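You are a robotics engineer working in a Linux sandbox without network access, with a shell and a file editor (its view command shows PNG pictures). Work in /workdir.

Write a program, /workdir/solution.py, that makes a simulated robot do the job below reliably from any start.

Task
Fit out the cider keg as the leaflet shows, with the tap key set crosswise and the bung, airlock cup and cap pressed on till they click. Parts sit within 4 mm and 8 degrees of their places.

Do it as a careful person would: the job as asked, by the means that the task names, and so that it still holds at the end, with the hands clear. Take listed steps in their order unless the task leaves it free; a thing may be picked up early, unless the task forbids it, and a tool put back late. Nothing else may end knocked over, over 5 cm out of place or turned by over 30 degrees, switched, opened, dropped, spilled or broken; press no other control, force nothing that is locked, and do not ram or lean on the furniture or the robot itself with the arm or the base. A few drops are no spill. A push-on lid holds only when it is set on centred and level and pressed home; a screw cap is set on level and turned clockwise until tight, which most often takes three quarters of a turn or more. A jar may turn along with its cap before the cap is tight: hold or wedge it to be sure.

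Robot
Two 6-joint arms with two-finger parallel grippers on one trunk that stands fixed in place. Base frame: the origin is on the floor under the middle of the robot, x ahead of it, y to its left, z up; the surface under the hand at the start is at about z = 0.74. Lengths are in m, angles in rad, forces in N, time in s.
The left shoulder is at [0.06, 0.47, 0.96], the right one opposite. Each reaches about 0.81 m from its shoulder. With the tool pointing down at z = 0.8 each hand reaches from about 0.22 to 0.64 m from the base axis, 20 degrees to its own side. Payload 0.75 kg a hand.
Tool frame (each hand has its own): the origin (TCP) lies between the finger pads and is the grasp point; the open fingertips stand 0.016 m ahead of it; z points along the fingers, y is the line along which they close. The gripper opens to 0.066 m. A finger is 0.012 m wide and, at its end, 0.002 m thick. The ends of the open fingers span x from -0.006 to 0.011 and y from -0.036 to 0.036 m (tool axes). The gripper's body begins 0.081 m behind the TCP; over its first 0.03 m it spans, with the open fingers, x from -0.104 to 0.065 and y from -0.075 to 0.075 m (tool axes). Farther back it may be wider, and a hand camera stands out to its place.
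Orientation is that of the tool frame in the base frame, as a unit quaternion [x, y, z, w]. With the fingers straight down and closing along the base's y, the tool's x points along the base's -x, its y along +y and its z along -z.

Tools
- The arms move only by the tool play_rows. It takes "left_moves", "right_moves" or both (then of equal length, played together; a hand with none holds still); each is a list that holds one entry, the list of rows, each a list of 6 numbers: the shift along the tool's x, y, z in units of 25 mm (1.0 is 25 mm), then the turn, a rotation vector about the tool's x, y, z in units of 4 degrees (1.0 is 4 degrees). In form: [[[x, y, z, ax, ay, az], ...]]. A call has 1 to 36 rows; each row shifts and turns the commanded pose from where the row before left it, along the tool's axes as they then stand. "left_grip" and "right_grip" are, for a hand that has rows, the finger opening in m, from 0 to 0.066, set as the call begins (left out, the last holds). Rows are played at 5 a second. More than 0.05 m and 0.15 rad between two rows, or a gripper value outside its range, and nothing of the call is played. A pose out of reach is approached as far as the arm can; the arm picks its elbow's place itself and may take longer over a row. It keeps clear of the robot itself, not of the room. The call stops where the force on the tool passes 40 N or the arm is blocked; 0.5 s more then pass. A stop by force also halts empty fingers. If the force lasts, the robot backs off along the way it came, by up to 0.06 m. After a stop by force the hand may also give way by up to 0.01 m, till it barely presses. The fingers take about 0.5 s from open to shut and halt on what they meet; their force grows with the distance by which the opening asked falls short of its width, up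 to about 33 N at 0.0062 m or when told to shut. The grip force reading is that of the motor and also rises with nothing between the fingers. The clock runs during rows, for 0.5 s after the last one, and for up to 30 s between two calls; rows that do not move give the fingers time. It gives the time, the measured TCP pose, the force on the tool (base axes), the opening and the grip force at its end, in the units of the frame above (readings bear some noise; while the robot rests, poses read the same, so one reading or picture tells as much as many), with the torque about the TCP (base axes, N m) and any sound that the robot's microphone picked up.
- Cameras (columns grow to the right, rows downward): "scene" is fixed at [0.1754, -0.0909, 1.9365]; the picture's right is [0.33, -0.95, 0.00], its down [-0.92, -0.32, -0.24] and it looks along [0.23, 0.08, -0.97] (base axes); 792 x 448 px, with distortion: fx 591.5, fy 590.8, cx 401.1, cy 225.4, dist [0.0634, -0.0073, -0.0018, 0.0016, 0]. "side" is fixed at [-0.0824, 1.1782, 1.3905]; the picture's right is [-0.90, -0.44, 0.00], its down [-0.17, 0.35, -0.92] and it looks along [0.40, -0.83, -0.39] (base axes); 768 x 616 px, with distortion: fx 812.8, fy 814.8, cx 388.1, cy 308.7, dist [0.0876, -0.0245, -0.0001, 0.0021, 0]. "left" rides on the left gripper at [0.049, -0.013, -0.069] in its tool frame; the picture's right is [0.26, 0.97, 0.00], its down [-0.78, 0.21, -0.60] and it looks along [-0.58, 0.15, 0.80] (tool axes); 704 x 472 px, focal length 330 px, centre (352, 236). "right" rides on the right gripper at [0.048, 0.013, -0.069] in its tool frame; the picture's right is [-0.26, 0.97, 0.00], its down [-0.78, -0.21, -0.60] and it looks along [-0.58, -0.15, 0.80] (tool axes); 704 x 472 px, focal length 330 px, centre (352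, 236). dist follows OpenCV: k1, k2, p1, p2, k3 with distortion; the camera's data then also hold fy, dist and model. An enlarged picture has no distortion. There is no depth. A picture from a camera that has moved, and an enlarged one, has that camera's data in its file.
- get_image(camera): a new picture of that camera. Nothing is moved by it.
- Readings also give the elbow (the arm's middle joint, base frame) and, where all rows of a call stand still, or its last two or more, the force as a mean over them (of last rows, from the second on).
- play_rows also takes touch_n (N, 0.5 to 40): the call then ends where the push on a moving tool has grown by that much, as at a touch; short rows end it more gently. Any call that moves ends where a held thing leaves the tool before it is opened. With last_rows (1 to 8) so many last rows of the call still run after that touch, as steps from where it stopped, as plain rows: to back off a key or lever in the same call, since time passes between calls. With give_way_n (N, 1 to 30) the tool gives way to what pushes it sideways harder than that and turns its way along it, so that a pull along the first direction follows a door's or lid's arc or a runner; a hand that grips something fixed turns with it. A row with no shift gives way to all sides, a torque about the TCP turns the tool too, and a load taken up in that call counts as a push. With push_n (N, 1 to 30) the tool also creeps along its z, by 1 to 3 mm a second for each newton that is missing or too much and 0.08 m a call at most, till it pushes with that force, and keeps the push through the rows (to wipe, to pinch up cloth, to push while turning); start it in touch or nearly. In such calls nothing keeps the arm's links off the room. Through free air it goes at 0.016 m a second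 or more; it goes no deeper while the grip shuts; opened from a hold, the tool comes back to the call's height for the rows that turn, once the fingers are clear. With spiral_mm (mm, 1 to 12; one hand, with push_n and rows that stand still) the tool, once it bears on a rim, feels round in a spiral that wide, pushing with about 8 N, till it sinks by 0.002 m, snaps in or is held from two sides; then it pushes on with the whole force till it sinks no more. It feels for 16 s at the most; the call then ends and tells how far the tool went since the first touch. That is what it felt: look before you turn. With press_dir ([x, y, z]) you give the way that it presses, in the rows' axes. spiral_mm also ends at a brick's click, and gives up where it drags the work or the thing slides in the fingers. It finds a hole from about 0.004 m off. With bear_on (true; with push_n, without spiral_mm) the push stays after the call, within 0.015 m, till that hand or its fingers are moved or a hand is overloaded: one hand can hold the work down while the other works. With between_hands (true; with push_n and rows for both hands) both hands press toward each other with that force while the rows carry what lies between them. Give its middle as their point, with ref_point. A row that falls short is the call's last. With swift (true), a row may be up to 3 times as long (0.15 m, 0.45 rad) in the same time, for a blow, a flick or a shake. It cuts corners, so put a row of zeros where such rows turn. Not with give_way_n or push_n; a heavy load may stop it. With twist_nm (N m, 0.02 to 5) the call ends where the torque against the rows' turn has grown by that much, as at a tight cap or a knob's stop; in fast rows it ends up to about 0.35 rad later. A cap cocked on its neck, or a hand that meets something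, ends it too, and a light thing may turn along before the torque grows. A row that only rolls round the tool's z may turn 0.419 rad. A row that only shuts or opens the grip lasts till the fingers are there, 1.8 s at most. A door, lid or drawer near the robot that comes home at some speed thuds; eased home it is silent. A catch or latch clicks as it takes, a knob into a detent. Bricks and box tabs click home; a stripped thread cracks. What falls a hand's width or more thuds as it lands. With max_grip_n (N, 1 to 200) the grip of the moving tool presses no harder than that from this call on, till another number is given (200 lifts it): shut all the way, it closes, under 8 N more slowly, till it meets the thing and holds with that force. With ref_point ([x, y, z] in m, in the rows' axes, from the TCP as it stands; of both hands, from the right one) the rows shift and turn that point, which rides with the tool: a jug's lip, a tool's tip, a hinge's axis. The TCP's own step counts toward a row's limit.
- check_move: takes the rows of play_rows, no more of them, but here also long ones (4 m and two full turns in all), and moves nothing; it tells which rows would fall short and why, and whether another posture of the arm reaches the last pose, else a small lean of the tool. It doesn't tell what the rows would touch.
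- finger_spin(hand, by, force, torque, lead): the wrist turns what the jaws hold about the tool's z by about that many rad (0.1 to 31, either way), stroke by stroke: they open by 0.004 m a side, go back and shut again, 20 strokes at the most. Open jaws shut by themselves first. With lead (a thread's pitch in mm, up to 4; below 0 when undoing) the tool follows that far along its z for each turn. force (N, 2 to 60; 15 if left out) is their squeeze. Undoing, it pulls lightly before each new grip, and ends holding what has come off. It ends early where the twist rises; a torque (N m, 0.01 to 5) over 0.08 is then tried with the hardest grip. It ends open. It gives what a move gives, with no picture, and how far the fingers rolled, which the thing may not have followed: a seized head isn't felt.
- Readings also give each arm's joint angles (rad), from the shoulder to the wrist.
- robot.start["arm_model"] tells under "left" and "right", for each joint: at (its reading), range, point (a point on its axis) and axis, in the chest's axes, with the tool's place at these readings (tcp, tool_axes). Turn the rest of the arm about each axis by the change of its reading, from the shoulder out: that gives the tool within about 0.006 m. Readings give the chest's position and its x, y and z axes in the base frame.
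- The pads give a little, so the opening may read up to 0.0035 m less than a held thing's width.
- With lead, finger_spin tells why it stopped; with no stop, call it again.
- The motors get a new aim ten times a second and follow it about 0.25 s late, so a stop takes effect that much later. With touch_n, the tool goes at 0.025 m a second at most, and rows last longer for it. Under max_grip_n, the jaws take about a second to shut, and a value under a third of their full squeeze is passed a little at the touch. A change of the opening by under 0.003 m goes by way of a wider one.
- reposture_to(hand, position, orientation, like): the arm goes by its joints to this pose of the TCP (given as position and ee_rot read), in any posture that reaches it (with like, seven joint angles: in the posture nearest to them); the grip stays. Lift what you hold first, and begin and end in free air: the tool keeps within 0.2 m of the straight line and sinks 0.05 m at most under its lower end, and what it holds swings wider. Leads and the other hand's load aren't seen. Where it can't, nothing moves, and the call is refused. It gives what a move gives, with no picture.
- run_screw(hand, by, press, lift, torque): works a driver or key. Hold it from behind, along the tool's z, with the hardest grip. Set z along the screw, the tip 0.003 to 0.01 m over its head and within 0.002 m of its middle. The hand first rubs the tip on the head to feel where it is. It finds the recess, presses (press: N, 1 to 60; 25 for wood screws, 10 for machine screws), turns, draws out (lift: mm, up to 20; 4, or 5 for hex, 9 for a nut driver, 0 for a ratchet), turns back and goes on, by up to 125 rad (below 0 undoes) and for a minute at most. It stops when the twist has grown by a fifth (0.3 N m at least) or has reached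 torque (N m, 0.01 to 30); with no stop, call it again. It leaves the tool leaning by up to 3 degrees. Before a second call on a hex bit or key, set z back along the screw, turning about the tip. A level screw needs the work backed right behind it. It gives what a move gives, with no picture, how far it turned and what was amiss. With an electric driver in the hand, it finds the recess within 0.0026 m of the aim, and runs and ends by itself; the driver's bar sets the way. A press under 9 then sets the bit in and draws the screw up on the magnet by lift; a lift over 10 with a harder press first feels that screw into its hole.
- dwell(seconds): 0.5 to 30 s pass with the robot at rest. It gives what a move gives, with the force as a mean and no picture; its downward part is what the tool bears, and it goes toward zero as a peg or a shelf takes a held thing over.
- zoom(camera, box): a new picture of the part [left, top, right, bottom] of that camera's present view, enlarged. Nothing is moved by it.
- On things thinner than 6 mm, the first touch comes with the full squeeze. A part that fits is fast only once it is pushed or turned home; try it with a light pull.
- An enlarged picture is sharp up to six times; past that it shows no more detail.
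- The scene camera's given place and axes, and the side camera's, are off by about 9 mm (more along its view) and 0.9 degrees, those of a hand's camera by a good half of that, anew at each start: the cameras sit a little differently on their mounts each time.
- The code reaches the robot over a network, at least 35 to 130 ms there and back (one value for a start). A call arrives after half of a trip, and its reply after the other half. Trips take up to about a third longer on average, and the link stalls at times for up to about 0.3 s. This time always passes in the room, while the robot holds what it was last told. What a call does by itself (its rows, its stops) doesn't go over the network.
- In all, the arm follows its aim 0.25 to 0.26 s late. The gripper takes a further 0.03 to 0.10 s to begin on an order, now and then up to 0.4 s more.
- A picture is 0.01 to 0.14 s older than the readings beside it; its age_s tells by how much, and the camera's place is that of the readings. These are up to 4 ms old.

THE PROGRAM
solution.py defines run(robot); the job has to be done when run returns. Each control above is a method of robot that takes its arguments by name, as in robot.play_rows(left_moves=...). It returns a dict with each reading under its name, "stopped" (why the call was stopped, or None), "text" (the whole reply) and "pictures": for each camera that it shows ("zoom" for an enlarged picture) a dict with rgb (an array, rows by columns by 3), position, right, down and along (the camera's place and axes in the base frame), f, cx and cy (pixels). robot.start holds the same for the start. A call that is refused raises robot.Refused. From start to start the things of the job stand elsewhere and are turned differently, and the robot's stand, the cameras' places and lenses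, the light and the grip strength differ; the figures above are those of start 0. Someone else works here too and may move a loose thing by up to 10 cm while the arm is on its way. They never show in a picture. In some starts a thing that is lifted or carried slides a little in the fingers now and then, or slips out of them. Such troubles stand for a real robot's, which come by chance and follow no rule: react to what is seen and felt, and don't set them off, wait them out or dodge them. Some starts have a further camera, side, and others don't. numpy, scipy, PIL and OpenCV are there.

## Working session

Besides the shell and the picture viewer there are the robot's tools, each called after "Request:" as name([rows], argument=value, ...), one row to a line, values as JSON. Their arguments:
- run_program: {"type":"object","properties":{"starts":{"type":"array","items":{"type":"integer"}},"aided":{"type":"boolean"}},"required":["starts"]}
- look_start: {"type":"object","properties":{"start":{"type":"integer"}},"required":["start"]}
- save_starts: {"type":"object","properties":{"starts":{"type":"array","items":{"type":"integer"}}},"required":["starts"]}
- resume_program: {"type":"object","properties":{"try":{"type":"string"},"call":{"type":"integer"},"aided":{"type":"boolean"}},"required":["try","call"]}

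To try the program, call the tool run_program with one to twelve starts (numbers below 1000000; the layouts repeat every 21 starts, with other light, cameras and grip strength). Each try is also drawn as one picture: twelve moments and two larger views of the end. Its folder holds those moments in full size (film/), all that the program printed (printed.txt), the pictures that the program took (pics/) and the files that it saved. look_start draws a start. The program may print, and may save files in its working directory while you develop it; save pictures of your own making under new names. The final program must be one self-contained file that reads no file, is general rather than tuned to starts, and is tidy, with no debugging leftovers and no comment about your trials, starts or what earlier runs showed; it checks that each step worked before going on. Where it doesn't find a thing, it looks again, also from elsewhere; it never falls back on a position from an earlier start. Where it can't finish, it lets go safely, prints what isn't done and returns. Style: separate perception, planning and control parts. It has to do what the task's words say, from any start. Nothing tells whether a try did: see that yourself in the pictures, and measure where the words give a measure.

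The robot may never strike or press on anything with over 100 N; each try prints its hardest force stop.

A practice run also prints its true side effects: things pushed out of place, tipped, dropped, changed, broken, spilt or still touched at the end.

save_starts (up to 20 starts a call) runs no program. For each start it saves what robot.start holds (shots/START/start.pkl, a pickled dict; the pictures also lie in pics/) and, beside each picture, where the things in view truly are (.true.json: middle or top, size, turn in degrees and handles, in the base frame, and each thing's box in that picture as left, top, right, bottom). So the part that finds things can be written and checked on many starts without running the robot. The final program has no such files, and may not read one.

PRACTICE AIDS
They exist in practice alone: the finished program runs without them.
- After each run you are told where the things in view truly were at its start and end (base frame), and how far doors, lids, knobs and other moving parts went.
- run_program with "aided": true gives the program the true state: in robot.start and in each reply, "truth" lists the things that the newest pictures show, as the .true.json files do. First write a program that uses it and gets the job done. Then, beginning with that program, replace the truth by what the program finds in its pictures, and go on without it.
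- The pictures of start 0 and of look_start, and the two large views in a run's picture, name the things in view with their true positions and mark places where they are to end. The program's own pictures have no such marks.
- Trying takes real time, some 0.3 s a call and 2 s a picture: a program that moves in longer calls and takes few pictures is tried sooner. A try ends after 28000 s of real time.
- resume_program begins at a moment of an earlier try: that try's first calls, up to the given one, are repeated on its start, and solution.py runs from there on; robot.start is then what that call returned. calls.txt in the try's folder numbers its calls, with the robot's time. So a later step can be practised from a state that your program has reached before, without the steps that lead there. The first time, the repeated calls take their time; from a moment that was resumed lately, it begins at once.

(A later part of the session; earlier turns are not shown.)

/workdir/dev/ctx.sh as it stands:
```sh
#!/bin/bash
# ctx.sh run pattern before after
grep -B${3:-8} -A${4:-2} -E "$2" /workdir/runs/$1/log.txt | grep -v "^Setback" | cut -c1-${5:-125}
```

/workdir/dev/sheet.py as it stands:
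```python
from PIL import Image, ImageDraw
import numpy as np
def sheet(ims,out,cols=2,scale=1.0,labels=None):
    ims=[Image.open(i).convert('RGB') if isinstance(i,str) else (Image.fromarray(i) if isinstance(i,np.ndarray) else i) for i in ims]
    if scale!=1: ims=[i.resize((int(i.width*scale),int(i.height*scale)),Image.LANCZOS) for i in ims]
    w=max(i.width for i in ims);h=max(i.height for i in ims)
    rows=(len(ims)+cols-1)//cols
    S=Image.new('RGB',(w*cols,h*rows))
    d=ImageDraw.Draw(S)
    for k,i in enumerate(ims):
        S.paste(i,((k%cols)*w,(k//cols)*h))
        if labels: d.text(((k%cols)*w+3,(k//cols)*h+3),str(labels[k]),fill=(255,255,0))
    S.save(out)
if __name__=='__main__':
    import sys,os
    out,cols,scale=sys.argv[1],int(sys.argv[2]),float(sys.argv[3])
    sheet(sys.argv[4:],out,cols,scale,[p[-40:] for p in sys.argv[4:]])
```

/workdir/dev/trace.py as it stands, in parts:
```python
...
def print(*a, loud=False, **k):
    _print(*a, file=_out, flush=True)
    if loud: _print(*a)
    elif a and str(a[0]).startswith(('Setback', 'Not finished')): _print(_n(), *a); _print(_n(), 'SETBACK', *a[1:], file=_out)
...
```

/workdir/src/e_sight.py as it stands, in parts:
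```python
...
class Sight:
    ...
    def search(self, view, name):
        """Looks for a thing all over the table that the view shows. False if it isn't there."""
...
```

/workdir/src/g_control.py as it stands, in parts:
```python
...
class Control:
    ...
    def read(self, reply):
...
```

```bash
cd /workdir; cat src/c_vision.py; cat dev/trace.py; cat dev/dbg.py
```

```text
# ======================================================================================
# Perception: pictures, edge matching and pose fitting
# ======================================================================================

class View:
    """A picture without lens distortion and the pose of the camera that took it."""

    def __init__(self, rgb, frame, focal, centre):
        self.rgb, self.frame, self.focal = np.asarray(rgb, np.float32), frame, focal
        self.centre, self.size = np.array(centre, float), np.array(rgb.shape[1::-1])

    @classmethod
    def of(cls, picture):
        axes = np.array([picture["right"], picture["down"], picture["along"]]).T
        frame = pose(picture["position"], Rotation.from_matrix(axes).as_matrix())
        return cls(picture["rgb"], frame, picture["f"], (picture["cx"] - 0.5, picture["cy"] - 0.5))

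    @property
    def eye(self):
        return self.frame[:3, 3]

    def at(self, frame):
        return View(self.rgb, frame, self.focal, self.centre)

    def project(self, points):
        local = (points - self.eye) @ self.frame[:3, :3]
        return local[..., :2] / np.maximum(local[..., 2:], 1e-6) * self.focal + self.centre

    def rays(self, pixels):
        flat = (np.asarray(pixels, float) - self.centre) / self.focal
        return np.concatenate([flat, np.ones_like(flat[..., :1])], -1) @ self.frame[:3, :3].T

    def on_level(self, pixels, height):
        rays = self.rays(pixels)
        return self.eye + rays * (height - self.eye[2]) / np.minimum(rays[..., 2:], -1e-6)

    def contains(self, pixels, border=0):
        return ((pixels >= border) & (pixels <= self.size - 1 - border)).all(-1)

    def pixel_size(self, point):
        return max((point - self.eye) @ self.frame[:3, 2], 0.02) / self.focal

    def sample(self, pixels):
        return sample(self.rgb, pixels)

    def aimed(self, point, half_width, cell):
        """The picture as a camera turned to the point would have taken it, a pixel to a cell."""
        half = int(half_width / cell)
        turn = rot_between(self.frame[:3, 2], point - self.eye) @ self.frame[:3, :3]
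        out = View(np.zeros((2 * half + 1, 2 * half + 1, 3)), pose(self.eye, turn),
                   np.linalg.norm(point - self.eye) / cell, (half, half))
        pixels = self.project(self.eye + out.rays(np.indices(out.size).T))
        shrink = cell / self.pixel_size(point)
        source = cv2.GaussianBlur(self.rgb, (0, 0), 0.4 * shrink) if shrink > 1.3 else self.rgb
        out.rgb = sample(source, pixels)
        return out, self.contains(pixels, 2)


def sample(image, pixels):
    pixels = np.clip(pixels, -9, 3e4).astype(np.float32)
    return cv2.remap(image, pixels[..., 0], pixels[..., 1], cv2.INTER_LINEAR, borderMode=cv2.BORDER_REPLICATE)


BURNT = 247
RAY_STEPS = np.r_[0.8, 1.6, 2.6, np.arange(4, 30, 2.0), np.geomspace(30, 300, 24)] * MM


def hidden(points, eye, covers):
    """Which of the points lie behind one of the covers, each a (shape, pose, margin)."""
    out = np.zeros(len(points), bool)
    for shape, frame, margin in covers:
        starts, end = apply(inverse(frame), points), apply(inverse(frame), eye)
        ways, lengths = unit(end - starts), np.linalg.norm(end - starts, axis=1)
        for solid in () if shape.clear else shape.solids:
            with np.errstate(divide="ignore", invalid="ignore"):
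                sides = (np.array([solid.corners.min(0) - margin, solid.corners.max(0) + margin])[:, None] - starts) / ways
            enter = np.maximum(sides.min(0).max(1), RAY_STEPS[0])
            leave = np.minimum(sides.max(0).min(1), lengths - 20 * MM)
            rays = (enter < leave) & ~out
            if rays.any():
                trail = starts[rays] + np.linspace(enter[rays], leave[rays], 24)[..., None] * ways[rays]
                out[rays] = (solid.distance(trail) < margin).any(0)
    return out


def visible_edges(view, shape, frame, covers, step):
    """The shape's edges that the view shows: points and tangents in the shape's own frame.

    The points are a step apart at the shape's middle, and closer where it is nearer the camera.
    """
    eye = apply(inverse(frame), view.eye)
    points, tangents = shape.edges(eye, step / 3)
    ways = unit(eye - points)
    shares = np.linalg.norm(eye - shape.middle) / np.linalg.norm(eye - points, axis=1) / 3
    keep = np.diff(np.floor(np.cumsum(shares)), prepend=0) > 0
    keep &= view.contains(view.project(apply(frame, points)), 3)
    keep &= np.linalg.norm(np.cross(ways, tangents), axis=1) > 0.25
    keep[keep] = ~hidden(apply(frame, points[keep]), view.eye, covers)
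    if not shape.clear:
        trail = points[keep] + RAY_STEPS[:, None, None] * ways[keep]
        keep[keep] = (shape.distance(trail, MM) > -0.25 * MM).all(0)
    return points[keep], tangents[keep]


def edge_normals(view, frame, points, tangents):
    pixels = view.project(apply(frame, points))
    along = unit(view.project(apply(frame, points + 1e-4 * tangents)) - pixels)
    return pixels, along[:, ::-1] * [1, -1]


def find_edges(view, pixels, normals, reach, keep=4):
    """The clearest colour steps across each edge point: their offsets and strengths (0 to 1)."""
    offsets = np.arange(-np.ceil(reach) - 3, np.ceil(reach) + 3.1, 0.5)
    across = pixels[:, None] + offsets[:, None] * normals[:, None]
    along = normals[:, None, ::-1] * [1, -1]
    colour = sum(view.sample(across + slide * along) for slide in (-1.5, -0.5, 0.5, 1.5)) / 4
    colour = cv2.GaussianBlur(colour, (9, 1), 1.4)
    slope = np.linalg.norm(np.gradient(colour, 0.5, axis=1), axis=-1)
    slope[~view.contains(across, 1)] = 0
    before, here, after = slope[:, :-2], slope[:, 1:-1], slope[:, 2:]
    contrast = here / (colour.mean(-1)[:, 1:-1] + 40) * ((here > before) & (here >= after) & (before * after > 0))
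    exact = offsets[1:-1] + 0.25 * (after - before) / np.maximum(2 * here - before - after, 1e-6)
    strength = contrast ** 2 / (contrast ** 2 + 0.035 ** 2)
    best = np.argsort(-contrast * np.exp(-0.5 * (offsets[1:-1] / reach) ** 2), axis=1)[:, :keep]
    strength = np.take_along_axis(strength, best, 1)
    return np.where(strength > 0, np.take_along_axis(exact, best, 1), 0), strength


class EdgeMatch:
    """A shape's edge points in one view, with the colour steps that lie near them."""

    def __init__(self, view, shape, frame, covers, reach, count):
        self.view, self.shape, self.turn = view, shape, frame[:3, :3]
        self.pixel = view.pixel_size(apply(frame, shape.middle))
        step = max(min(shape.radius, 0.5 * view.size[1] * self.pixel) * 12 / count, 2.5 * self.pixel)
        self.points, tangents = visible_edges(view, shape, frame, covers, step)
        if len(self.points):
            pixels, normals = edge_normals(view, frame, self.points, tangents)
            lit = view.sample(pixels + np.array([-3, 0, 3])[:, None, None] * normals).min((0, 2)) < BURNT
            self.points, self.pixels, self.normals = self.points[lit], pixels[lit], normals[lit]
        if len(self.points):
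            self.offsets, self.strength = find_edges(view, self.pixels, self.normals,
                                                     np.clip(reach / self.pixel, 3, 40))

    def place(self, frame):
        """The points at another pose, and their gaps to the colour steps. A round thing's spin moves none."""
        if self.shape.round:
            frame = pose(frame[:3, 3], rot_between(self.turn[:, 2], frame[:3, 2]) @ self.turn)
        placed = apply(frame, self.points)
        return placed, self.offsets - np.sum((self.view.project(placed) - self.pixels) * self.normals, 1)[:, None]

    def residuals(self, frame, blur):
        """How far each point is from its edge (pixels), how sure that is, and the Jacobian."""
        view, (placed, gaps) = self.view, self.place(frame)
        weights = self.strength * np.exp(-0.5 * (gaps / blur) ** 2)
        total = weights.sum(1)
        local = (placed - view.eye) @ view.frame[:3, :3]
        slope = np.c_[self.normals, -np.sum(self.normals * local[:, :2], 1) / local[:, 2]]
        slope = (slope * view.focal / local[:, 2:]) @ view.frame[:3, :3].T
        jacobian = np.c_[slope, np.cross(placed - frame[:3, 3], slope)]
        return (weights * gaps).sum(1) / (total + 1e-9), total / (total + 0.15), jacobian

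    def support(self, frame, tolerance):
        return (self.strength * np.exp(-0.5 * (self.place(frame)[1] / tolerance) ** 2)).max(1)


class Fit:
    """A fitted pose, its covariance, and the share of the expected edges that were found."""

    def __init__(self, frame, covariance, score, count):
        self.frame, self.covariance, self.score, self.count = frame, covariance, score, count


def fit_pose(views, shape, start, prior, covariance, covers=(), reach=3 * MM, rounds=3, count=160):
    """Moves the shape from start till its edges lie on those of the views."""
    frame, stiffness = start, np.linalg.inv(covariance)
    for turn in range(rounds):
        width = reach * 0.45 ** turn
        matches = [EdgeMatch(view, shape, frame, covers, 1.5 * width, count) for view in views]
        matches = [match for match in matches if len(match.points) > 3]
        if not matches:
            return Fit(start, covariance, 0.0, 0)
        for share in (0.6, 0.5, 0.4, 0.3, 0.25, 0.2, 0.2):
            normal, pull = stiffness.copy(), stiffness @ step_between(frame, prior)
            for match in matches:
                blur = max(share * width / match.pixel, 0.7)
                gaps, weights, jacobian = match.residuals(frame, blur)
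                weighted = jacobian.T * weights / (blur ** 2 + 0.5) / max(1.0, len(gaps) / 40)
                normal += weighted @ jacobian
                pull += weighted @ gaps
            frame = nudged(frame, np.linalg.solve(normal, pull))
    support = np.concatenate([match.support(frame, max(1.0, 0.3 * MM / match.pixel)) for match in matches])
    return Fit(frame, np.linalg.inv(normal), support.mean(), len(support))


def edge_maps(rgb, directions=8):
    """For each direction, how clearly the picture has an edge with that normal (0 to 1)."""
    smooth = cv2.GaussianBlur(rgb, (0, 0), 0.8)
    scale = 1 / (8 * (smooth.mean(-1) + 40))
    dx, dy = cv2.Sobel(smooth, cv2.CV_32F, 1, 0), cv2.Sobel(smooth, cv2.CV_32F, 0, 1)
    xx, xy, yy = ((a * b).sum(-1) * scale ** 2 for a, b in ((dx, dx), (dx, dy), (dy, dy)))
    energy = xx + yy + 1e-9
    maps = []
    for turn in np.arange(directions) * np.pi / directions:
        cos, sin = float(np.cos(turn)), float(np.sin(turn))
        aligned = (xx * cos * cos + 2 * xy * cos * sin + yy * sin * sin) / energy
        maps.append(energy / (energy + 0.04 ** 2) * (aligned ** 4 - 0.27))
    return maps


def slide_template(maps, pixels, kinds, reach):
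    """The mean of maps[kind] under the pixels, for every shift of up to reach pixels."""
    total, size = np.zeros((2 * reach + 1,) * 2, np.float32), 2 * reach + 1
    count = 0
    for (x, y), kind in zip(np.round(pixels).astype(int) - reach, kinds):
        if min(x, y) >= 0 and max(x, y) + size <= len(maps[kind]):
            total += maps[kind][y:y + size, x:x + size]
            count += 1
    return total / max(count, 1)


def scan(view, shape, frames, reach, cell, covers=(), keep=3):
    """Slides the shape, in each of the poses, across the view by up to reach.

    Returns the best places as (score, pose); each pose is swung about the camera.
    """
    middle = apply(frames[0], shape.middle)
    distance = np.linalg.norm(middle - view.eye)
    aimed, valid = view.aimed(middle, reach + min(1.25 * shape.radius, 0.9 * distance) + 2 * cell, cell)
    maps, steps = [m * valid for m in edge_maps(aimed.rgb)], int(reach / cell)
    found = []
    for frame in frames:
        points, tangents = visible_edges(view, shape, frame, covers, max(2 * cell, shape.radius / 16))
        if len(points) < 8:
            continue
        pixels, normals = edge_normals(aimed, frame, points, tangents)
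        kinds = np.round(np.arctan2(normals[:, 1], normals[:, 0]) * len(maps) / np.pi).astype(int) % len(maps)
        score = slide_template(maps, pixels, kinds, steps)
        peaks = np.argwhere(score >= cv2.dilate(score, np.ones((7, 7))))
        for y, x in peaks[np.argsort(-score[tuple(peaks.T)])[:keep]]:
            swing = rot_between(middle - view.eye, aimed.rays(aimed.centre + (x - steps, y - steps)))
            found.append((score[y, x], pose(view.eye, swing) @ shifted(frame, -view.eye)))
    return sorted(found, key=lambda item: -item[0])[:keep]


# ---------------------------------------------------------------- dev trace (not in the final file)
import pickle as _pk, time as _tm, traceback as _tb, copy as _cp
np.set_printoptions(precision=1, suppress=True, linewidth=220)
_out = open('log.txt', 'w'); _print = print
def print(*a, loud=False, **k):
    _print(*a, file=_out, flush=True)
    if loud: _print(*a)
    elif a and str(a[0]).startswith(('Setback', 'Not finished')): _print(_n(), *a); _print(_n(), 'SETBACK', *a[1:], file=_out)
_T = dict(calls=[], meas=[], moves=[], npic=0, truth={})
class _Rob:
    def __init__(s, r): s.r = r; s.start = r.start; s.Refused = r.Refused
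    def __getattr__(s, k):
        def f(**a):
            out = getattr(s.r, k)(**a)
            rec = {x: y for x, y in out.items() if x != 'pictures'}
            rec['pictures'] = {c: {x: y for x, y in p.items() if x != 'rgb'} for c, p in out.get('pictures', {}).items()}
            _T['calls'].append((k, a, rec)); _T['npic'] += len(rec['pictures'])
            for t in out.get('truth') or []: _T['truth'][t['name']] = t
            if k == 'play_rows':
                known = ('time', 'left', 'right', 'chest')
                odd = [l for l in out['text'].split('\n') if l.strip() and not l.startswith(known)]
                odd = [l for l in odd if not l.startswith(('Played', 'stops so far'))]
                if odd: print('   #%d TEXT' % len(_T['calls']), ' | '.join(odd)[:300])
            return out
        return f
def _n(): return '#%d' % len(_T['calls'])
def _s(v): return '[' + ' '.join('%.1f' % x for x in v) + ']'
def _st(step): return _s(step[:3] / MM) + _s(step[3:] / DEG)
def _wrap(cls, name, before=None, after=None):
    old = getattr(cls, name)
    def new(self, *a, **k):
        c = before(self, *a, **k) if before else None
        out = old(self, *a, **k)
        if after: after(self, c, out, *a, **k)
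        return out
    setattr(cls, name, new)
def _view(self, c, out, *a, **k): out.call = len(_T['calls'])
_wrap(Sight, 'view', after=_view)
def _match(self, c, out, view, name, shape, covers, noise):
    fit, prior = out; B = self.belief; e = B[name]
    _T['meas'].append(dict(call=view.call, name=name, cam=self.aligned(view).frame, camera=view.camera, expected=e, frame=fit.frame, score=fit.score, prior=prior,
                           value=dict(B.value), parent=dict(B.parent), joints=dict(B.joints), opening=dict(B.opening)))
    if view.camera != 'scene' or name != 'key' or fit.score > 0.45:
        print('   #%d see %s/%s %.2f n%d d%s sd%s' % (view.call, view.camera[0], name, fit.score, fit.count, _st(step_between(e, fit.frame)), _s(np.sqrt(np.diag(prior))[:3] / MM)))
_wrap(Sight, 'match', after=_match)
def _search(self, c, out, view, name, *a):
    print('  ', _n(), 'search', view.camera, name, out and _s(apply(self.belief[name], SHAPES[name].middle) / MM) + ' tilt %.0f' % (angle_between(self.belief[name][:3, 2], UP) / DEG))
_wrap(Sight, 'search', after=_search)
def _f0(self, side, *a, **k): return self.belief.joints[side], self.aim[side]
def _f1(self, c, out, side, path, pace, free=True, **k):
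    B = self.belief; goal = B.arms[side].tool(path[-1])
    _T['moves'].append(dict(call=len(_T['calls']), side=side, q0=c[0], aim0=c[1], path=path - B.value[side], q=B.joints[side], free=free, pace=pace))
    print('   %s move %s %.0fmm short%s F%s' % (_n(), side[0], np.linalg.norm(goal[:3, 3] - B.arms[side].tool(path[0])[:3, 3]) / MM, _st(step_between(B[side], goal)), _s(self.reply[side + '_contact_force'])))
_wrap(Control, 'follow', _f0, _f1)
def _p0(self, side, *a, **k): return self.belief[side]
def _p1(self, c, out, side, *a, **k):
    print('   %s push %s %s moved%s F%s lead%s' % (_n(), side[0], 'push' if a else 'relax', _st(step_between(c, self.belief[side])), _s(self.reply[side + '_contact_force']), _s((self.aim[side] - self.belief.joints[side]) * 1e3)))
_wrap(Control, 'push', _p0, _p1); _wrap(Control, 'relax', _p0, _p1)
def _pl(self, c, out, side, aims, **k):
    import sys
    who = sys._getframe(2).f_code.co_name
    if who in ('tap', 'push'):
        B = self.belief; n = [n for n in PARTS if n in B and B.parent[n] in ('keg', 'bung', 'cup', side)][-1]
        where = apply(inverse(B[n]), apply(B[side], FINGERTIP)) - SHAPES[n].high[2] * UP
        print('     %s %s%s F%s lead%s' % (_n(), who, _s(where / MM), _s(self.reply[side + '_contact_force']), _s((self.aim[side] - B.joints[side]) * 1e3)))
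_wrap(Control, 'play', after=_pl)
_wrap(Control, 'grip', after=lambda self, c, out, side, o, *a: print('   %s grip %s %.0f -> %.1f F%.0f' % (_n(), side[0], o / MM, out / MM, self.reply[side + '_grasp_force'])))
def _gd(c):
    if c.grip is None: return 'o%.0f c%.1f' % (c.opening * 1e3, c.cost)
    G = c.grip.frame; p = G[:3, 3] + G[:3, :3] @ PAD
    return '%s x%.0f z%.0f w%.0f p%.0f o%.0f c%.1f' % (c.side[0].upper(), p[0] * 1e3, p[2] * 1e3, c.grip.width * 1e3, np.arctan2(-G[2, 0] - G[2, 1], -G[2, 2]) / DEG, c.opening * 1e3, c.cost)
for _k in [k for k in vars(Job) if not k.startswith('_') and k not in ('travel', 'approach', 'park', 'look', 'work', 'offset', 'attempt', 'note', 'seated', 'any_loose', 'secure', 'ready_grip', 'note_click', 'let_go', 'close_on', 'glance', 'done', 'need', 'lose', 'accounted_for', 'set_fingers', 'search', 'fit_all', 'put_keg_back', 'bring_in_reach')]:
    _wrap(Job, _k, lambda self, *a, _k=_k, **k: print(_n(), 't=%.0f' % self.control.reply['time'], _k.upper(), *[_gd(x) if isinstance(x, Choice) else x for x in a if isinstance(x, (str, Choice))]))
def _look(self, c, out, side, name):
    B = self.belief; seat = B[SEATS[name].base] @ SEATS[name].frame; rel = inverse(seat) @ B[name]
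    print('      %s in seat: %s tilt %s' % (name, _s(rel[:3, 3] / MM), _s(rel[:2, 2] / DEG)))
_wrap(Job, 'look', after=_look)
for _k in ('shoving', 'key_turning'):
    _wrap(Planner, _k, after=lambda self, c, out, *a, _k=_k: print('  ', _k, out.side and (out.side, _s(out.frame[:3, 3] / MM), _s(out.move[:2, 3] / MM), '%.0f c%.1f' % (heading_of(out.move) / DEG, out.cost))))
_wrap(Job, 'give_up', lambda self, e: print(_tb.format_exc()[-200:] if not isinstance(e, Setback) else '', loud=not isinstance(e, Setback)) or print(_tb.format_exc()))
_run = run
def run(robot):
    t0 = _tm.time(); c0 = _tm.process_time()
    try: _run(_Rob(robot))
    except Exception: print(_n(), _tb.format_exc()[-160:], loud=True); print(_tb.format_exc())
    finally:
        _pk.dump(_T, open('trace.pkl', 'wb')); print('real %.0f s cpu %.0f s calls %d pics %d' % (_tm.time() - t0, _tm.process_time() - c0, len(_T['calls']), _T['npic']), loud=True)
def _save(self, *a, **k):
    keep = lambda o, *skip: {x: y for x, y in vars(o).items() if x not in skip}
    _T.setdefault('states', {})[len(_T['calls']) + _T.get('base', 0)] = _pk.dumps(dict(
        belief=keep(self.belief, 'arms'), control=keep(self.control, 'robot', 'belief', 'reply'), start=_T.get('start'),
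        held=self.held and (self.planner.load(self.held.side), GRIPS[self.planner.load(self.held.side)].index(self.held.grip), keep(self.held, 'grip')),
        job=keep(self, 'belief', 'control', 'sight', 'planner', 'held', 'refusal')))
for _k in ('pick', 'insert', 'press', 'tap', 'get_clear', 'pass_over'): _wrap(Job, _k, _save)
def restore(robot, folder, call):
    """A Job as it was at that call of an earlier try."""
    T = _pk.load(open('/workdir/runs/%s/trace.pkl' % folder, 'rb')); now = robot.start
    first = _pk.load(open('/workdir/shots/%d/start.pkl' % int(folder.split('start')[1]), 'rb'))
    robot.start = first; J = Job(robot); robot.start = now; _T['base'] = call
    if call in T.get('states', {}):
        s = _pk.loads(T['states'][call]); vars(J.belief).update(s['belief']); vars(J.control).update(s['control']); vars(J).update(s['job'])
        if s['held']: J.held = Choice(0, grip=GRIPS[s['held'][0]][s['held'][1]]); vars(J.held).update(s['held'][2])
        J.control.reply = [r for k, a, r in T['calls'][:call - T.get('base', 0)] if 'time' in r][-1]
    else:
        m = [m for m in T['meas'] if m['call'] <= call][-1]
        for k, v in m['value'].items(): J.belief.put(k, v, np.eye(6) * 1e-6 if k in SIDES else spread(0.3 * MM, 0.1 * DEG), m['parent'][k])
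        J.control.read(now); J.control.aim = dict(J.belief.joints)
    return J
import sys,pickle,glob,time,json
sys.path.insert(0,'/workdir/dev')
from sheet import sheet
for f in sorted(glob.glob('/workdir/src/*.py')): exec(compile(open(f).read(),f,'exec'),globals())
np.set_printoptions(precision=2,suppress=True,linewidth=200)
def draw(view,items,scale=1,gamma=0.8):
    im=(255*(np.clip(view.rgb,0,255)/255.)**gamma).astype(np.uint8)
    if scale!=1: im=cv2.resize(im,None,fx=scale,fy=scale,interpolation=cv2.INTER_CUBIC)
    for shape,frame,covers,col in items:
        px=view.pixel_size(apply(frame,shape.middle))
        P,_=visible_edges(view,shape,frame,covers,max(4*px/scale,0.0004))
        for u in (view.project(apply(frame,P))+.5)*scale-.5: cv2.circle(im,tuple(int(round(x*16)) for x in u),12,col,-1,cv2.LINE_AA,4)
    return im
def tool_of(r,h): return pose(r[h+'_position'],Rotation.from_quat(r[h+'_ee_rot']).as_matrix())
def keg_true(t):
    a=t['yaw']*DEG; c=np.array(t['centre'])-0.02725*np.array([np.cos(a),np.sin(a),0]); c[2]=0.74
    return pose(c,rot_about(2,a))
NAMES={'keg':'oak keg','key':'tap key','thermometer':'dial thermometer','bell':'airlock bell','bung':'bored bung','cup':'airlock cup','cap':'airlock cap','low block':'low fitting block','tall block':'tall fitting block','leaflet':'leaflet'}
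def true_pose(n,t):
    if n=='keg': return keg_true(t)
    R=rot_about(2,t['yaw']*DEG)@rot_about(0,t.get('tilt',0)*DEG)
    return pose(np.array(t['centre'])-R@SHAPES[n].middle,R)
def scene_data(s): return pickle.load(open(glob.glob(f'/workdir/runs/0[01][09]_start{s}/data.pkl')[0],'rb'))
def crop(view,T,shape,half=0.05,size=200,items=None):
    a,_=view.aimed(apply(T,shape.middle),half,2*half/size); return draw(a,items if items is not None else [(shape,T,[],(0,255,0))],1)
class Run:
    def __init__(s,name):
        s.dir=glob.glob(f'/workdir/runs/*{name}')[-1]; s.T=pickle.load(open(s.dir+'/trace.pkl','rb')); s.n=int(s.dir.split('start')[-1])
    def view(s,call):
        k,a,rec=s.T['calls'][call-1]; c,p=next(iter(rec['pictures'].items()))
        f=glob.glob(f'{s.dir}/pics/{call:03d}_*.png')+glob.glob(f'{s.dir}/pics/{call+1:03d}_*.png')[:0]
        f=s.files()[sum(len(r[2]['pictures']) for r in s.T['calls'][:call-1])]
        v=View.of(dict(p,rgb=cv2.imread(f)[...,::-1])); v.camera=a['camera']; return v
    def files(s): return [f for f in sorted(glob.glob(s.dir+'/pics/*.png'),key=lambda f:int(f.split('/')[-1].split('_')[0])) if not f.split('/')[-1].startswith('000')]
    def meas(s,call,name=None): return [m for m in s.T['meas'] if m['call']==call and name in (None,m['name'])]
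    def belief(s,m):
        st=pickle.load(open('/workdir/shots/0/start.pkl','rb')); B=Belief({h:Kinematics(h,st) for h in SIDES})
        for k,v in m['value'].items(): B.put(k,v,spread(MM,DEG),m['parent'][k])
        B.joints,B.opening=dict(m['joints']),dict(m['opening']); return B
    def pic(s,call,name=None,half=None,size=400,plain=False):
        v=s.view(call); ms=[m for m in s.meas(call) if m['name'] in SHAPES]
        if not ms: return v.rgb.astype(np.uint8)
        v=v.at(ms[-1]['cam']); fix=lambda m:ms[-1]['cam']@inverse(m['cam'])@m['frame']
        items=[] if plain else [(SHAPES[m['name']],fix(m),[],(0,255,0) if m['score']>least_score(m['name']) else (255,0,255)) for m in ms]
        if name is None: return draw(v,items)
        m=[m for m in ms if m['name']==name][-1]
        return crop(v,fix(m),SHAPES[name],half or SHAPES[name].radius*1.2,size,items)
def save(ims,cols=3,f='/tmp/o.png'):
    H=max(i.shape[0] for i in ims); W=max(i.shape[1] for i in ims); rows=-(-len(ims)//cols); out=np.zeros((rows*H,cols*W,3),np.uint8)
    for k,i in enumerate(ims): out[k//cols*H:k//cols*H+i.shape[0],k%cols*W:k%cols*W+i.shape[1]]=i
    cv2.imwrite(f,out[...,::-1])
START0=pickle.load(open('/workdir/shots/0/start.pkl','rb'))
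def joint_log(R,side):
    """per play_rows call: integrated command (up to the unknown start), joints, torques"""
    A=Kinematics(side,START0); C=None; out=[]
    for i,(k,a,r) in enumerate(R.T['calls']):
        if k not in('play_rows','dwell'): continue
        rows=a.get(side+'_moves',[[]])[0]
        if C is None: C=np.eye(4)
        Cs=[]
        for w in rows: w=np.array(w); C=C@pose(w[:3]*0.025,rot(w[3:]*4*DEG)); Cs.append(C)
        q=np.array(r[side+'_joint angles'])[MOVING_JOINTS]
        out.append(dict(call=i+1,C=C,Cs=Cs,q=q,t=r['time'],tau=A.jacobian(q).T@np.r_[r[side+'_contact_force'],r[side+'_moment']],n=len(rows),stopped=r['stopped']))
    return A,out
```

```bash
cd /workdir; grep -n "INSERT\|SETBACK\|heard" runs/039_start43/log.txt | cut -c1-150 | head -50; dev/ctx.sh 039_start43 "INSERT thermometer" 0 45 150 | head -60
```

```text
93:#86 t=159 INSERT key o21 c7.8
127:#105 SETBACK the right arm doesn't reach
192:#162 t=255 INSERT thermometer o62 c0.3
219:   #179 TEXT heard: thud
230:#183 SETBACK the thermometer is not where it was
277:#224 t=344 INSERT thermometer o62 c0.4
305:   #242 TEXT heard: thud
316:#246 SETBACK the thermometer is not where it was
347:#271 t=400 INSERT thermometer o62 c0.2
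411:#316 t=448 INSERT bung o58 c0.3
430:   #327 TEXT heard: snap
463:#352 t=495 INSERT cup o58 c0.2
498:   #367 TEXT heard: thud
557:#401 SETBACK the cup doesn't click
591:#429 t=580 INSERT cup o58 c0.4
666:   #463 TEXT heard: snap
686:#477 SETBACK the bell is not where it was
715:#500 t=656 INSERT bell o44 c0.5
765:#529 SETBACK the cap is not where it was
794:#552 t=715 INSERT cap o64 c0.1
817:   #562 TEXT heard: pop
831:#567 SETBACK the cap doesn't sit right
864:   #590 TEXT heard: snap
884:#606 t=782 INSERT cap o64 c0.1
943:   #635 TEXT heard: snap
#162 t=255 INSERT thermometer o62 c0.3
   #163 move l 602mm short[-1.3 -1.2 1.5][0.5 -0.1 0.1] F[5.5 4.7 4.6]
   #164 move r 284mm short[-0.0 0.2 1.9][0.3 -0.1 -0.1] F[-11.7 -17.7 -7.4]
   #165 see r/keg 0.00 n0 d[0.0 0.0 0.0][0.0 0.0 0.0] sd[1.5 1.4 1.2]
   #165 see r/thermometer 0.68 n76 d[-0.2 -0.5 0.0][-0.1 0.1 0.0] sd[2.5 3.5 2.0]
   #166 see s/keg 0.90 n46 d[0.2 -0.0 0.3][0.0 0.0 -0.0] sd[0.7 0.7 0.7]
   #166 see s/thermometer 0.00 n0 d[0.0 0.0 0.0][0.0 0.0 0.0] sd[1.1 1.0 1.4]
      thermometer in seat: [1.2 0.5 112.7] tilt [-0.4 -0.1]
   #167 move r 33mm short[-0.9 0.1 0.7][-0.2 -0.2 0.1] F[12.5 19.7 4.8]
   #168 see r/keg 0.00 n0 d[0.0 0.0 0.0][0.0 0.0 0.0] sd[1.4 1.3 1.2]
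   #168 see r/thermometer 0.70 n78 d[0.0 -0.1 -0.0][-0.1 -0.1 -0.0] sd[2.5 3.5 2.0]
   #169 see s/keg 0.88 n49 d[0.2 -0.1 0.1][0.0 0.0 -0.1] sd[0.6 0.6 0.6]
   #169 see s/thermometer 0.00 n0 d[0.0 0.0 0.0][0.0 0.0 0.0] sd[1.1 1.0 1.4]
      thermometer in seat: [-0.2 0.2 79.2] tilt [-0.1 0.1]
   #170 move r 15mm short[-1.1 1.2 0.3][0.1 -0.1 0.3] F[10.4 17.3 1.7]
   #171 move r 2mm short[1.5 -1.5 -6.2][-0.3 0.3 -0.2] F[-4.2 -6.3 -5.3]
   #172 move r 7mm short[0.9 -0.1 -0.3][-0.1 -0.2 -0.0] F[4.4 6.5 3.0]
   #173 move r 12mm short[-2.5 -0.7 -4.1][-0.7 0.7 0.1] F[6.1 9.6 12.3]
   #174 see r/keg 0.00 n0 d[0.0 0.0 0.0][0.0 0.0 0.0] sd[1.3 1.2 1.2]
   #174 see r/thermometer 0.75 n74 d[-2.0 -2.6 0.2][-2.0 1.7 -0.2] sd[2.5 3.5 2.0]
   #175 see s/keg 0.91 n50 d[0.0 0.0 0.1][-0.0 0.0 -0.0] sd[0.6 0.5 0.6]
   #175 see s/thermometer 0.00 n0 d[0.0 0.0 0.0][0.0 0.0 0.0] sd[1.1 1.0 1.4]
      thermometer in seat: [-0.1 1.5 56.1] tilt [-1.7 -0.3]
   #176 move r 56mm short[-4.9 -8.1 -51.2][-4.6 3.8 -0.1] F[7.9 14.2 27.7]
     #177 push[5.6 -2.8 -15.2] F[-2.4 -4.6 11.4] lead[0.0 50.0 11.3 13.5 20.8 -9.7]
   #177 push r push moved[0.5 -0.8 1.8][0.2 -0.1 -0.3] F[-2.4 -4.6 11.4] lead[0.0 50.0 11.3 13.5 20.8 -9.7]
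   #178 push r relax moved[-1.0 0.5 0.3][-0.1 -0.0 0.1] F[0.9 2.5 0.1] lead[-2.0 0.0 2.0 3.0 -4.0 -2.0]
   #179 TEXT heard: thud
   #179 grip r 62 -> 62.4 F0
   #180 move r 55mm short[0.7 -0.6 4.0][0.4 -0.1 0.3] F[8.5 13.7 0.3]
   #181 see r/keg 0.00 n0 d[0.0 0.0 0.0][0.0 0.0 0.0] sd[1.4 1.2 1.3]
   #181 see r/thermometer 0.24 n24 d[0.4 1.1 11.3][-0.5 -0.1 0.0] sd[1.2 1.1 3.3]
   #182 see s/keg 0.91 n93 d[0.0 0.1 0.1][0.0 -0.0 -0.0] sd[0.5 0.5 0.6]
   #182 see s/thermometer 0.27 n54 d[-0.9 -0.1 1.4][0.3 -2.9 -0.0] sd[0.6 0.6 3.1]
   #183 see r/thermometer 0.24 n22 d[0.0 0.9 10.6][0.3 0.3 -0.0] sd[1.2 1.1 3.3]
   #183 see r/thermometer 0.29 n24 d[0.9 0.3 11.8][-0.1 0.1 -0.0] sd[1.9 1.8 5.2]
   #183 see r/thermometer 0.38 n40 d[4.1 -2.8 13.5][4.9 11.0 -0.6] sd[3.6 3.5 9.5]
#183 SETBACK the thermometer is not where it was
#183 t=284 GET_CLEAR
   #184 grip l 24 -> 23.9 F0
   #185 grip r 66 -> 66.0 F0
#185 t=287 SURVEY
   #186 move r 717mm short[-2.7 -0.2 1.2][-0.1 0.1 -0.5] F[7.7 -4.8 2.7]
   #188 see s/keg 0.93 n161 d[-0.0 0.1 0.1][-0.0 -0.0 -0.0] sd[0.5 0.5 0.6]
   #189 see s/leaflet 0.60 n60 d[-0.2 0.2 -0.1][-0.1 0.1 0.1] sd[0.5 0.6 0.8]
--
#224 t=344 INSERT thermometer o62 c0.4
   #225 move l 601mm short[1.9 0.3 0.8][0.7 0.2 0.1] F[6.0 4.1 3.5]
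   #226 move r 251mm short[-2.9 1.5 -2.0][-0.1 0.2 -0.0] F[-13.6 -15.3 -6.6]
   #227 see r/keg 0.00 n0 d[0.0 0.0 0.0][0.0 0.0 0.0] sd[1.8 1.4 1.4]
   #227 see r/thermometer 0.74 n74 d[0.1 -0.1 -0.1][-0.2 0.1 0.0] sd[1.1 4.1 2.0]
   #228 see s/keg 0.93 n33 d[0.3 -0.1 0.0][0.0 0.0 -0.0] sd[0.7 0.7 0.6]
   #228 see s/thermometer 0.00 n0 d[0.0 0.0 0.0][0.0 0.0 0.0] sd[1.2 1.1 1.6]
      thermometer in seat: [-1.4 2.8 116.1] tilt [0.0 -0.3]
   #229 move r 36mm short[1.2 0.1 1.2][0.6 -0.0 0.2] F[14.8 17.0 3.3]
   #230 see r/keg 0.00 n0 d[0.0 0.0 0.0][0.0 0.0 0.0] sd[1.6 1.3 1.4]
   #230 see r/thermometer 0.73 n74 d[0.1 0.2 -0.1][0.0 0.0 0.0] sd[1.2 4.1 2.0]
   #231 see s/keg 0.93 n39 d[0.2 -0.1 -0.0][0.0 0.0 -0.0] sd[0.6 0.6 0.6]
   #231 see s/thermometer 0.00 n0 d[0.0 0.0 0.0][0.0 0.0 0.0] sd[1.2 1.1 1.6]
      thermometer in seat: [1.1 -0.6 78.8] tilt [-0.4 -0.5]
```

```bash
cd /workdir; grep -n "thermometer" runs/039_start47/log.txt | cut -c1-130 | sed -n 1,60p | tail -38; python - <<'E'
import glob,re,collections
out=collections.defaultdict(list)
for f in sorted(glob.glob('/workdir/runs/03[3-9]_start*/log.txt')):
    L=open(f).read().split('\n'); 
    for i,l in enumerate(L):
        m=re.search(r'INSERT (\w+)',l)
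        if not m: continue
        last=None
        for k in L[i+1:]:
            if ' move ' in k: last=k
            if 'push' in k or ' grip ' in k or 'SETBACK' in k: break
        z=re.search(r'short\[(\S+) (\S+) (\S+)\]',last or '')
        if z and 'SETBACK' not in k: out[m.group(1)].append(float(z.group(3)))
for k,v in out.items(): v=sorted(v); print(k,len(v),v[:6],v[len(v)//2],v[-3:])
E
```

```text
151:   #124 see r/thermometer 0.76 n86 d[-3.5 -2.6 1.2][-1.5 2.0 0.1] sd[3.1 3.0 2.0]
153:   #125 see s/thermometer 0.11 n5 d[-1.3 -0.6 0.4][0.1 -0.2 0.1] sd[0.9 0.9 1.2]
154:      thermometer in seat: [-5.0 -0.1 173.0] tilt [2.6 1.0]
157:   #127 see r/thermometer 0.74 n86 d[-0.9 -0.6 0.1][-0.3 0.5 0.0] sd[3.1 2.9 2.0]
158:      thermometer in seat: [-0.8 -2.4 116.0] tilt [0.4 0.7]
161:   #129 see r/thermometer 0.77 n87 d[0.4 0.1 0.0][0.0 -0.4 0.0] sd[3.1 2.9 2.0]
162:      thermometer in seat: [0.3 -0.6 79.9] tilt [-0.5 0.2]
167:   #133 see r/thermometer 0.74 n82 d[-0.6 -0.2 0.3][-0.0 0.1 0.0] sd[3.1 2.9 2.0]
168:      thermometer in seat: [-1.0 -0.2 51.9] tilt [-0.2 0.1]
176:   #139 see r/thermometer 0.74 n70 d[0.4 0.5 -1.0][-0.4 0.0 -0.0] sd[0.7 0.7 3.0]
177:      thermometer in seat: [0.1 0.2 -0.9] tilt [0.1 0.4]
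188:   #150 see s/thermometer 0.47 n55 d[-0.2 -0.4 -0.1][0.2 -0.3 0.9] sd[0.6 0.7 1.1]
189:   #155 search scene thermometer False
190:   #156 see s/thermometer 0.82 n54 d[1.8 -0.3 -1.8][0.0 -1.3 2.1] sd[1.8 1.8 4.1]
191:   #156 see s/thermometer 0.82 n54 d[1.8 -0.3 -1.8][0.0 -1.4 2.1] sd[1.9 1.9 4.1]
246:   #195 see s/thermometer 0.57 n62 d[-0.3 -1.5 -3.7][-1.1 -0.9 -0.7] sd[1.4 1.5 3.9]
275:   #218 see s/thermometer 0.61 n62 d[0.1 -1.4 -2.0][-0.8 -0.5 -0.3] sd[1.3 1.3 3.5]
278:#222 t=297 FIT thermometer
279:#222 t=297 PICK thermometer
280:#222 t=297 GRASP thermometer R x0 z70 w40 p30 o62 c0.2
283:   #225 see r/thermometer 0.59 n68 d[-0.5 2.2 6.2][1.0 2.4 1.3] sd[1.4 1.5 3.3]
285:   #227 see r/thermometer 0.73 n70 d[0.6 1.1 -0.1][0.3 0.2 0.0] sd[0.8 0.8 0.7]
287:   #229 see r/thermometer 0.73 n72 d[0.6 0.7 0.1][0.2 -0.1 -0.0] sd[0.6 0.6 0.6]
293:   #235 see r/thermometer 0.72 n84 d[-2.2 -0.5 1.1][-0.5 1.9 -0.0] sd[2.8 2.4 1.1]
294:#235 t=320 INSERT thermometer o62 c0.1
297:   #237 see r/thermometer 0.78 n86 d[-0.9 -0.3 0.3][-0.0 0.3 0.0] sd[3.5 2.4 2.0]
298:      thermometer in seat: [-1.2 -0.4 170.7] tilt [0.3 -0.0]
301:   #239 see r/thermometer 0.76 n84 d[0.4 0.3 -0.1][0.1 -0.2 -0.0] sd[3.5 2.4 2.0]
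302:      thermometer in seat: [0.1 0.1 115.4] tilt [-0.4 -0.1]
305:   #241 see r/thermometer 0.73 n84 d[0.0 -0.2 0.1][-0.0 -0.0 -0.0] sd[3.5 2.4 2.0]
306:      thermometer in seat: [0.8 -0.2 80.9] tilt [-0.2 0.3]
311:   #245 see r/thermometer 0.78 n82 d[-0.2 -0.1 -0.1][-0.1 0.2 -0.0] sd[3.5 2.4 2.0]
312:      thermometer in seat: [-1.1 -0.3 52.9] tilt [0.2 0.1]
320:   #251 see r/thermometer 0.75 n68 d[0.6 0.4 -1.4][-0.2 0.1 0.0] sd[0.7 0.6 3.0]
321:      thermometer in seat: [0.2 0.1 -1.3] tilt [0.1 0.2]
413:   #303 see s/thermometer 0.50 n55 d[-0.2 -0.3 0.0][0.0 -0.4 1.2] sd[0.6 0.6 0.9]
464:   #338 see s/thermometer 0.51 n55 d[-0.3 -0.5 0.0][0.1 -0.3 0.0] sd[0.6 0.6 0.8]
541:   #384 see s/thermometer 0.53 n55 d[-0.1 -0.4 -0.1][0.0 -0.1 0.0] sd[0.6 0.6 0.8]
key 14 [-18.7, -15.6, -9.6, -9.0, -8.5, -8.5] -3.5 [-1.7, -0.3, -0.2]
thermometer 16 [-52.3, -51.2, -4.2, -3.0, -1.5, -1.4] -0.4 [0.1, 0.2, 1.5]
bung 13 [-2.1, -2.1, -2.0, -1.8, -1.8, -1.7] -1.6 [-0.8, -0.7, -0.5]
cup 12 [-10.1, -6.8, -3.3, -2.6, -1.9, -0.4] -0.1 [0.7, 1.6, 4.0]
bell 11 [-2.4, -2.2, -0.4, 0.1, 0.3, 0.5] 0.5 [2.0, 3.5, 4.5]
cap 12 [-4.2, -2.8, -2.7, -2.4, -1.2, -1.2] -0.8 [-0.3, 0.7, 1.4]
```

```bash
cd /workdir; grep -l "short\[[^]]* -1[58]\.[67]\]" runs/03[3-9]_start*/log.txt; dev/ctx.sh 039_start38 "INSERT key" 0 34 130 | grep -v "see s/\|see r/keg\|see l/keg" | head -70
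```

```text
runs/039_start34/log.txt
runs/039_start41/log.txt
#82 t=160 INSERT key o34 c1.6
   #83 move l 598mm short[1.5 -0.7 1.6][0.4 -0.4 0.1] F[6.3 5.6 3.0]
   #84 move r 255mm short[1.4 -2.0 2.3][-0.1 -0.8 0.0] F[0.5 2.5 2.1]
   #85 see r/key 0.71 n73 d[0.6 -0.6 -0.4][0.2 -0.2 -0.8] sd[3.0 0.8 2.2]
      key in seat: [-1.6 1.1 130.7] tilt [0.7 -0.2]
   #87 move r 52mm short[-0.5 0.7 -1.0][-0.2 -0.1 0.3] F[1.2 2.7 3.5]
   #88 see r/key 0.75 n73 d[0.2 -0.2 -0.2][0.3 0.3 -0.4] sd[3.0 0.8 2.2]
      key in seat: [0.4 -0.3 79.5] tilt [0.5 -0.3]
   #90 move r 36mm short[-0.6 -0.1 -0.2][-0.1 0.1 0.0] F[1.9 1.0 1.8]
   #91 see r/key 0.70 n73 d[-0.2 0.0 0.1][0.1 -0.1 -0.1] sd[3.0 0.8 2.2]
      key in seat: [0.1 0.3 43.7] tilt [-0.1 -0.1]
   #93 move r 16mm short[-0.3 0.5 0.9][-0.0 0.2 -0.2] F[-0.7 0.5 2.2]
   #94 move r 11mm short[-1.4 -0.6 -8.6][-0.2 1.0 -0.1] F[-4.5 -5.7 7.9]
   #95 see r/key 0.72 n73 d[0.3 -0.1 -0.0][0.1 0.1 -0.1] sd[3.0 0.8 2.2]
      key in seat: [2.2 1.3 24.5] tilt [-0.8 -0.4]
#96 SETBACK the key doesn't go in
#96 t=178 GET_CLEAR
   #97 grip l 30 -> 30.1 F0
   #98 move r 30mm short[1.4 0.7 2.2][0.1 -0.1 0.1] F[-0.7 -1.8 -0.3]
   #99 move r 30mm short[1.2 0.8 3.1][0.2 -0.1 -0.2] F[0.1 -0.1 -0.2]
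#99 t=184 SURVEY
   #100 move r 553mm short[-0.6 0.2 -1.6][0.4 0.2 -0.2] F[7.0 -4.1 3.1]
--
#110 t=190 INSERT key o34 c1.5
   #111 move r 541mm short[-0.7 1.4 -0.1][-0.3 -0.1 0.4] F[-7.0 -6.2 0.0]
   #112 see r/key 0.71 n73 d[-0.4 -0.1 -0.0][-0.2 0.1 0.0] sd[3.0 0.8 2.2]
      key in seat: [0.2 -0.7 134.0] tilt [0.2 0.0]
   #114 move r 55mm short[0.7 -0.7 0.6][0.1 -0.0 0.1] F[1.0 1.6 3.2]
   #115 see r/key 0.72 n72 d[0.8 -0.1 -0.1][-0.1 -0.8 -0.0] sd[3.0 0.8 2.2]
      key in seat: [-2.1 4.4 77.7] tilt [-0.8 0.0]
   #117 move r 34mm short[0.7 -0.4 0.3][-0.1 -0.1 -0.3] F[0.5 3.0 2.4]
   #118 see r/key 0.74 n71 d[0.3 -0.0 -0.1][0.0 -0.1 -0.1] sd[3.1 0.8 2.2]
      key in seat: [-0.6 1.4 43.9] tilt [0.0 -0.1]
   #119 move r 16mm short[-0.3 2.3 -0.2][0.0 0.2 -0.2] F[0.4 1.9 3.3]
   #120 move r 2mm short[-0.2 -0.4 -0.4][0.0 -0.2 -0.2] F[-4.6 -8.3 2.2]
   #121 move r 12mm short[-2.1 0.7 -4.2][0.1 0.2 0.2] F[0.1 -1.4 5.3]
   #122 see r/key 0.77 n55 d[0.2 -0.1 0.0][-0.1 -0.1 -0.0] sd[3.0 0.8 2.2]
      key in seat: [2.2 0.0 20.4] tilt [-0.4 0.2]
   #124 move r 20mm short[-2.3 1.1 -2.9][0.2 0.4 0.2] F[1.6 -1.5 3.8]
     #125 push[-11.7 1.5 -10.4] F[5.3 0.7 7.8] lead[0.0 33.9 13.4 23.3 -9.2 1.1]
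   #125 push r push moved[-1.1 -0.2 -2.9][0.6 0.6 -0.6] F[5.3 0.7 7.8] lead[0.0 33.9 13.4 23.3 -9.2 1.1]
   #126 push r relax moved[0.5 -0.2 0.2][0.1 0.1 -0.2] F[-1.7 -0.7 -0.6] lead[1.0 0.0 3.0 -7.0 0.0 4.0]
   #127 grip r 21 -> 21.0 F0
   #128 move r 55mm short[0.0 -0.5 -1.3][-0.0 -0.1 0.1] F[6.4 7.8 -5.1]
   #129 see r/key 0.81 n61 d[-0.1 -0.3 -0.4][0.1 0.4 5.2] sd[0.7 0.6 3.0]
      key in seat: [-0.0 -0.1 -0.4] tilt [0.4 0.0]
#129 t=214 SURVEY
   #130 move r 552mm short[1.5 -0.4 -0.1][0.1 0.3 0.0] F[6.6 -3.8 3.1]
--
#244 t=346 INSERT key o66 c0.2
   #246 move r 69mm short[0.5 2.8 2.1][0.1 0.0 0.6] F[-3.8 -1.9 1.2]
   #247 see r/key 0.59 n90 d[0.8 1.5 -0.8][0.9 -0.4 -1.1] sd[0.9 2.9 2.0]
      key in seat: [-0.1 -1.0 132.2] tilt [-0.2 -1.0]
   #248 move r 53mm short[-1.1 -2.0 -3.9][-0.4 0.4 -0.2] F[3.0 1.4 4.0]
   #249 see r/key 0.62 n94 d[0.4 0.3 -0.6][-1.9 0.8 -0.5] sd[0.8 2.9 2.1]
      key in seat: [0.5 2.2 82.5] tilt [0.1 1.6]
   #250 move r 39mm short[-0.1 -0.1 -0.6][0.3 -0.3 0.1] F[2.8 1.2 3.7]
   #251 see r/key 0.67 n97 d[0.2 -0.0 -0.7][-1.6 0.9 -0.2] sd[0.8 3.0 2.0]
      key in seat: [-0.3 -0.7 45.3] tilt [0.6 2.0]
   #252 move r 17mm short[-0.4 0.0 -0.7][-0.1 -0.2 -0.2] F[1.8 1.0 2.9]
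   #253 move r 13mm short[-0.7 -3.2 -1.4][-0.3 0.3 0.2] F[3.5 1.9 4.1]
   #254 see r/key 0.74 n84 d[0.0 -0.4 -0.2][-1.1 0.6 0.1] sd[0.8 3.0 2.0]
      key in seat: [0.3 2.4 18.3] tilt [0.1 0.8]
   #256 move r 19mm short[-1.6 -2.6 -2.8][-0.3 0.6 0.2] F[3.1 2.1 3.5]
     #257 push[-44.5 187.8 -113.8] F[-2.6 0.7 8.6] lead[0.0 34.1 7.8 -26.5 12.7 10.3]
   #257 push r push moved[-0.3 -0.8 -3.9][-0.3 -0.2 0.3] F[-2.6 0.7 8.6] lead[0.0 34.1 7.8 -26.5 12.7 10.3]
   #258 push r relax moved[-0.4 0.9 0.0][0.0 -0.0 0.1] F[-1.3 -0.7 0.2] lead[-2.0 0.0 0.0 0.0 1.0 0.0]
   #259 grip r 66 -> 65.9 F0
   #260 move r 55mm short[0.2 -0.9 1.5][-0.2 0.2 0.3] F[11.7 6.8 -3.1]
   #261 see r/key 0.73 n79 d[-0.1 -0.4 1.8][0.9 -0.5 1.9] sd[0.6 0.6 3.0]
```

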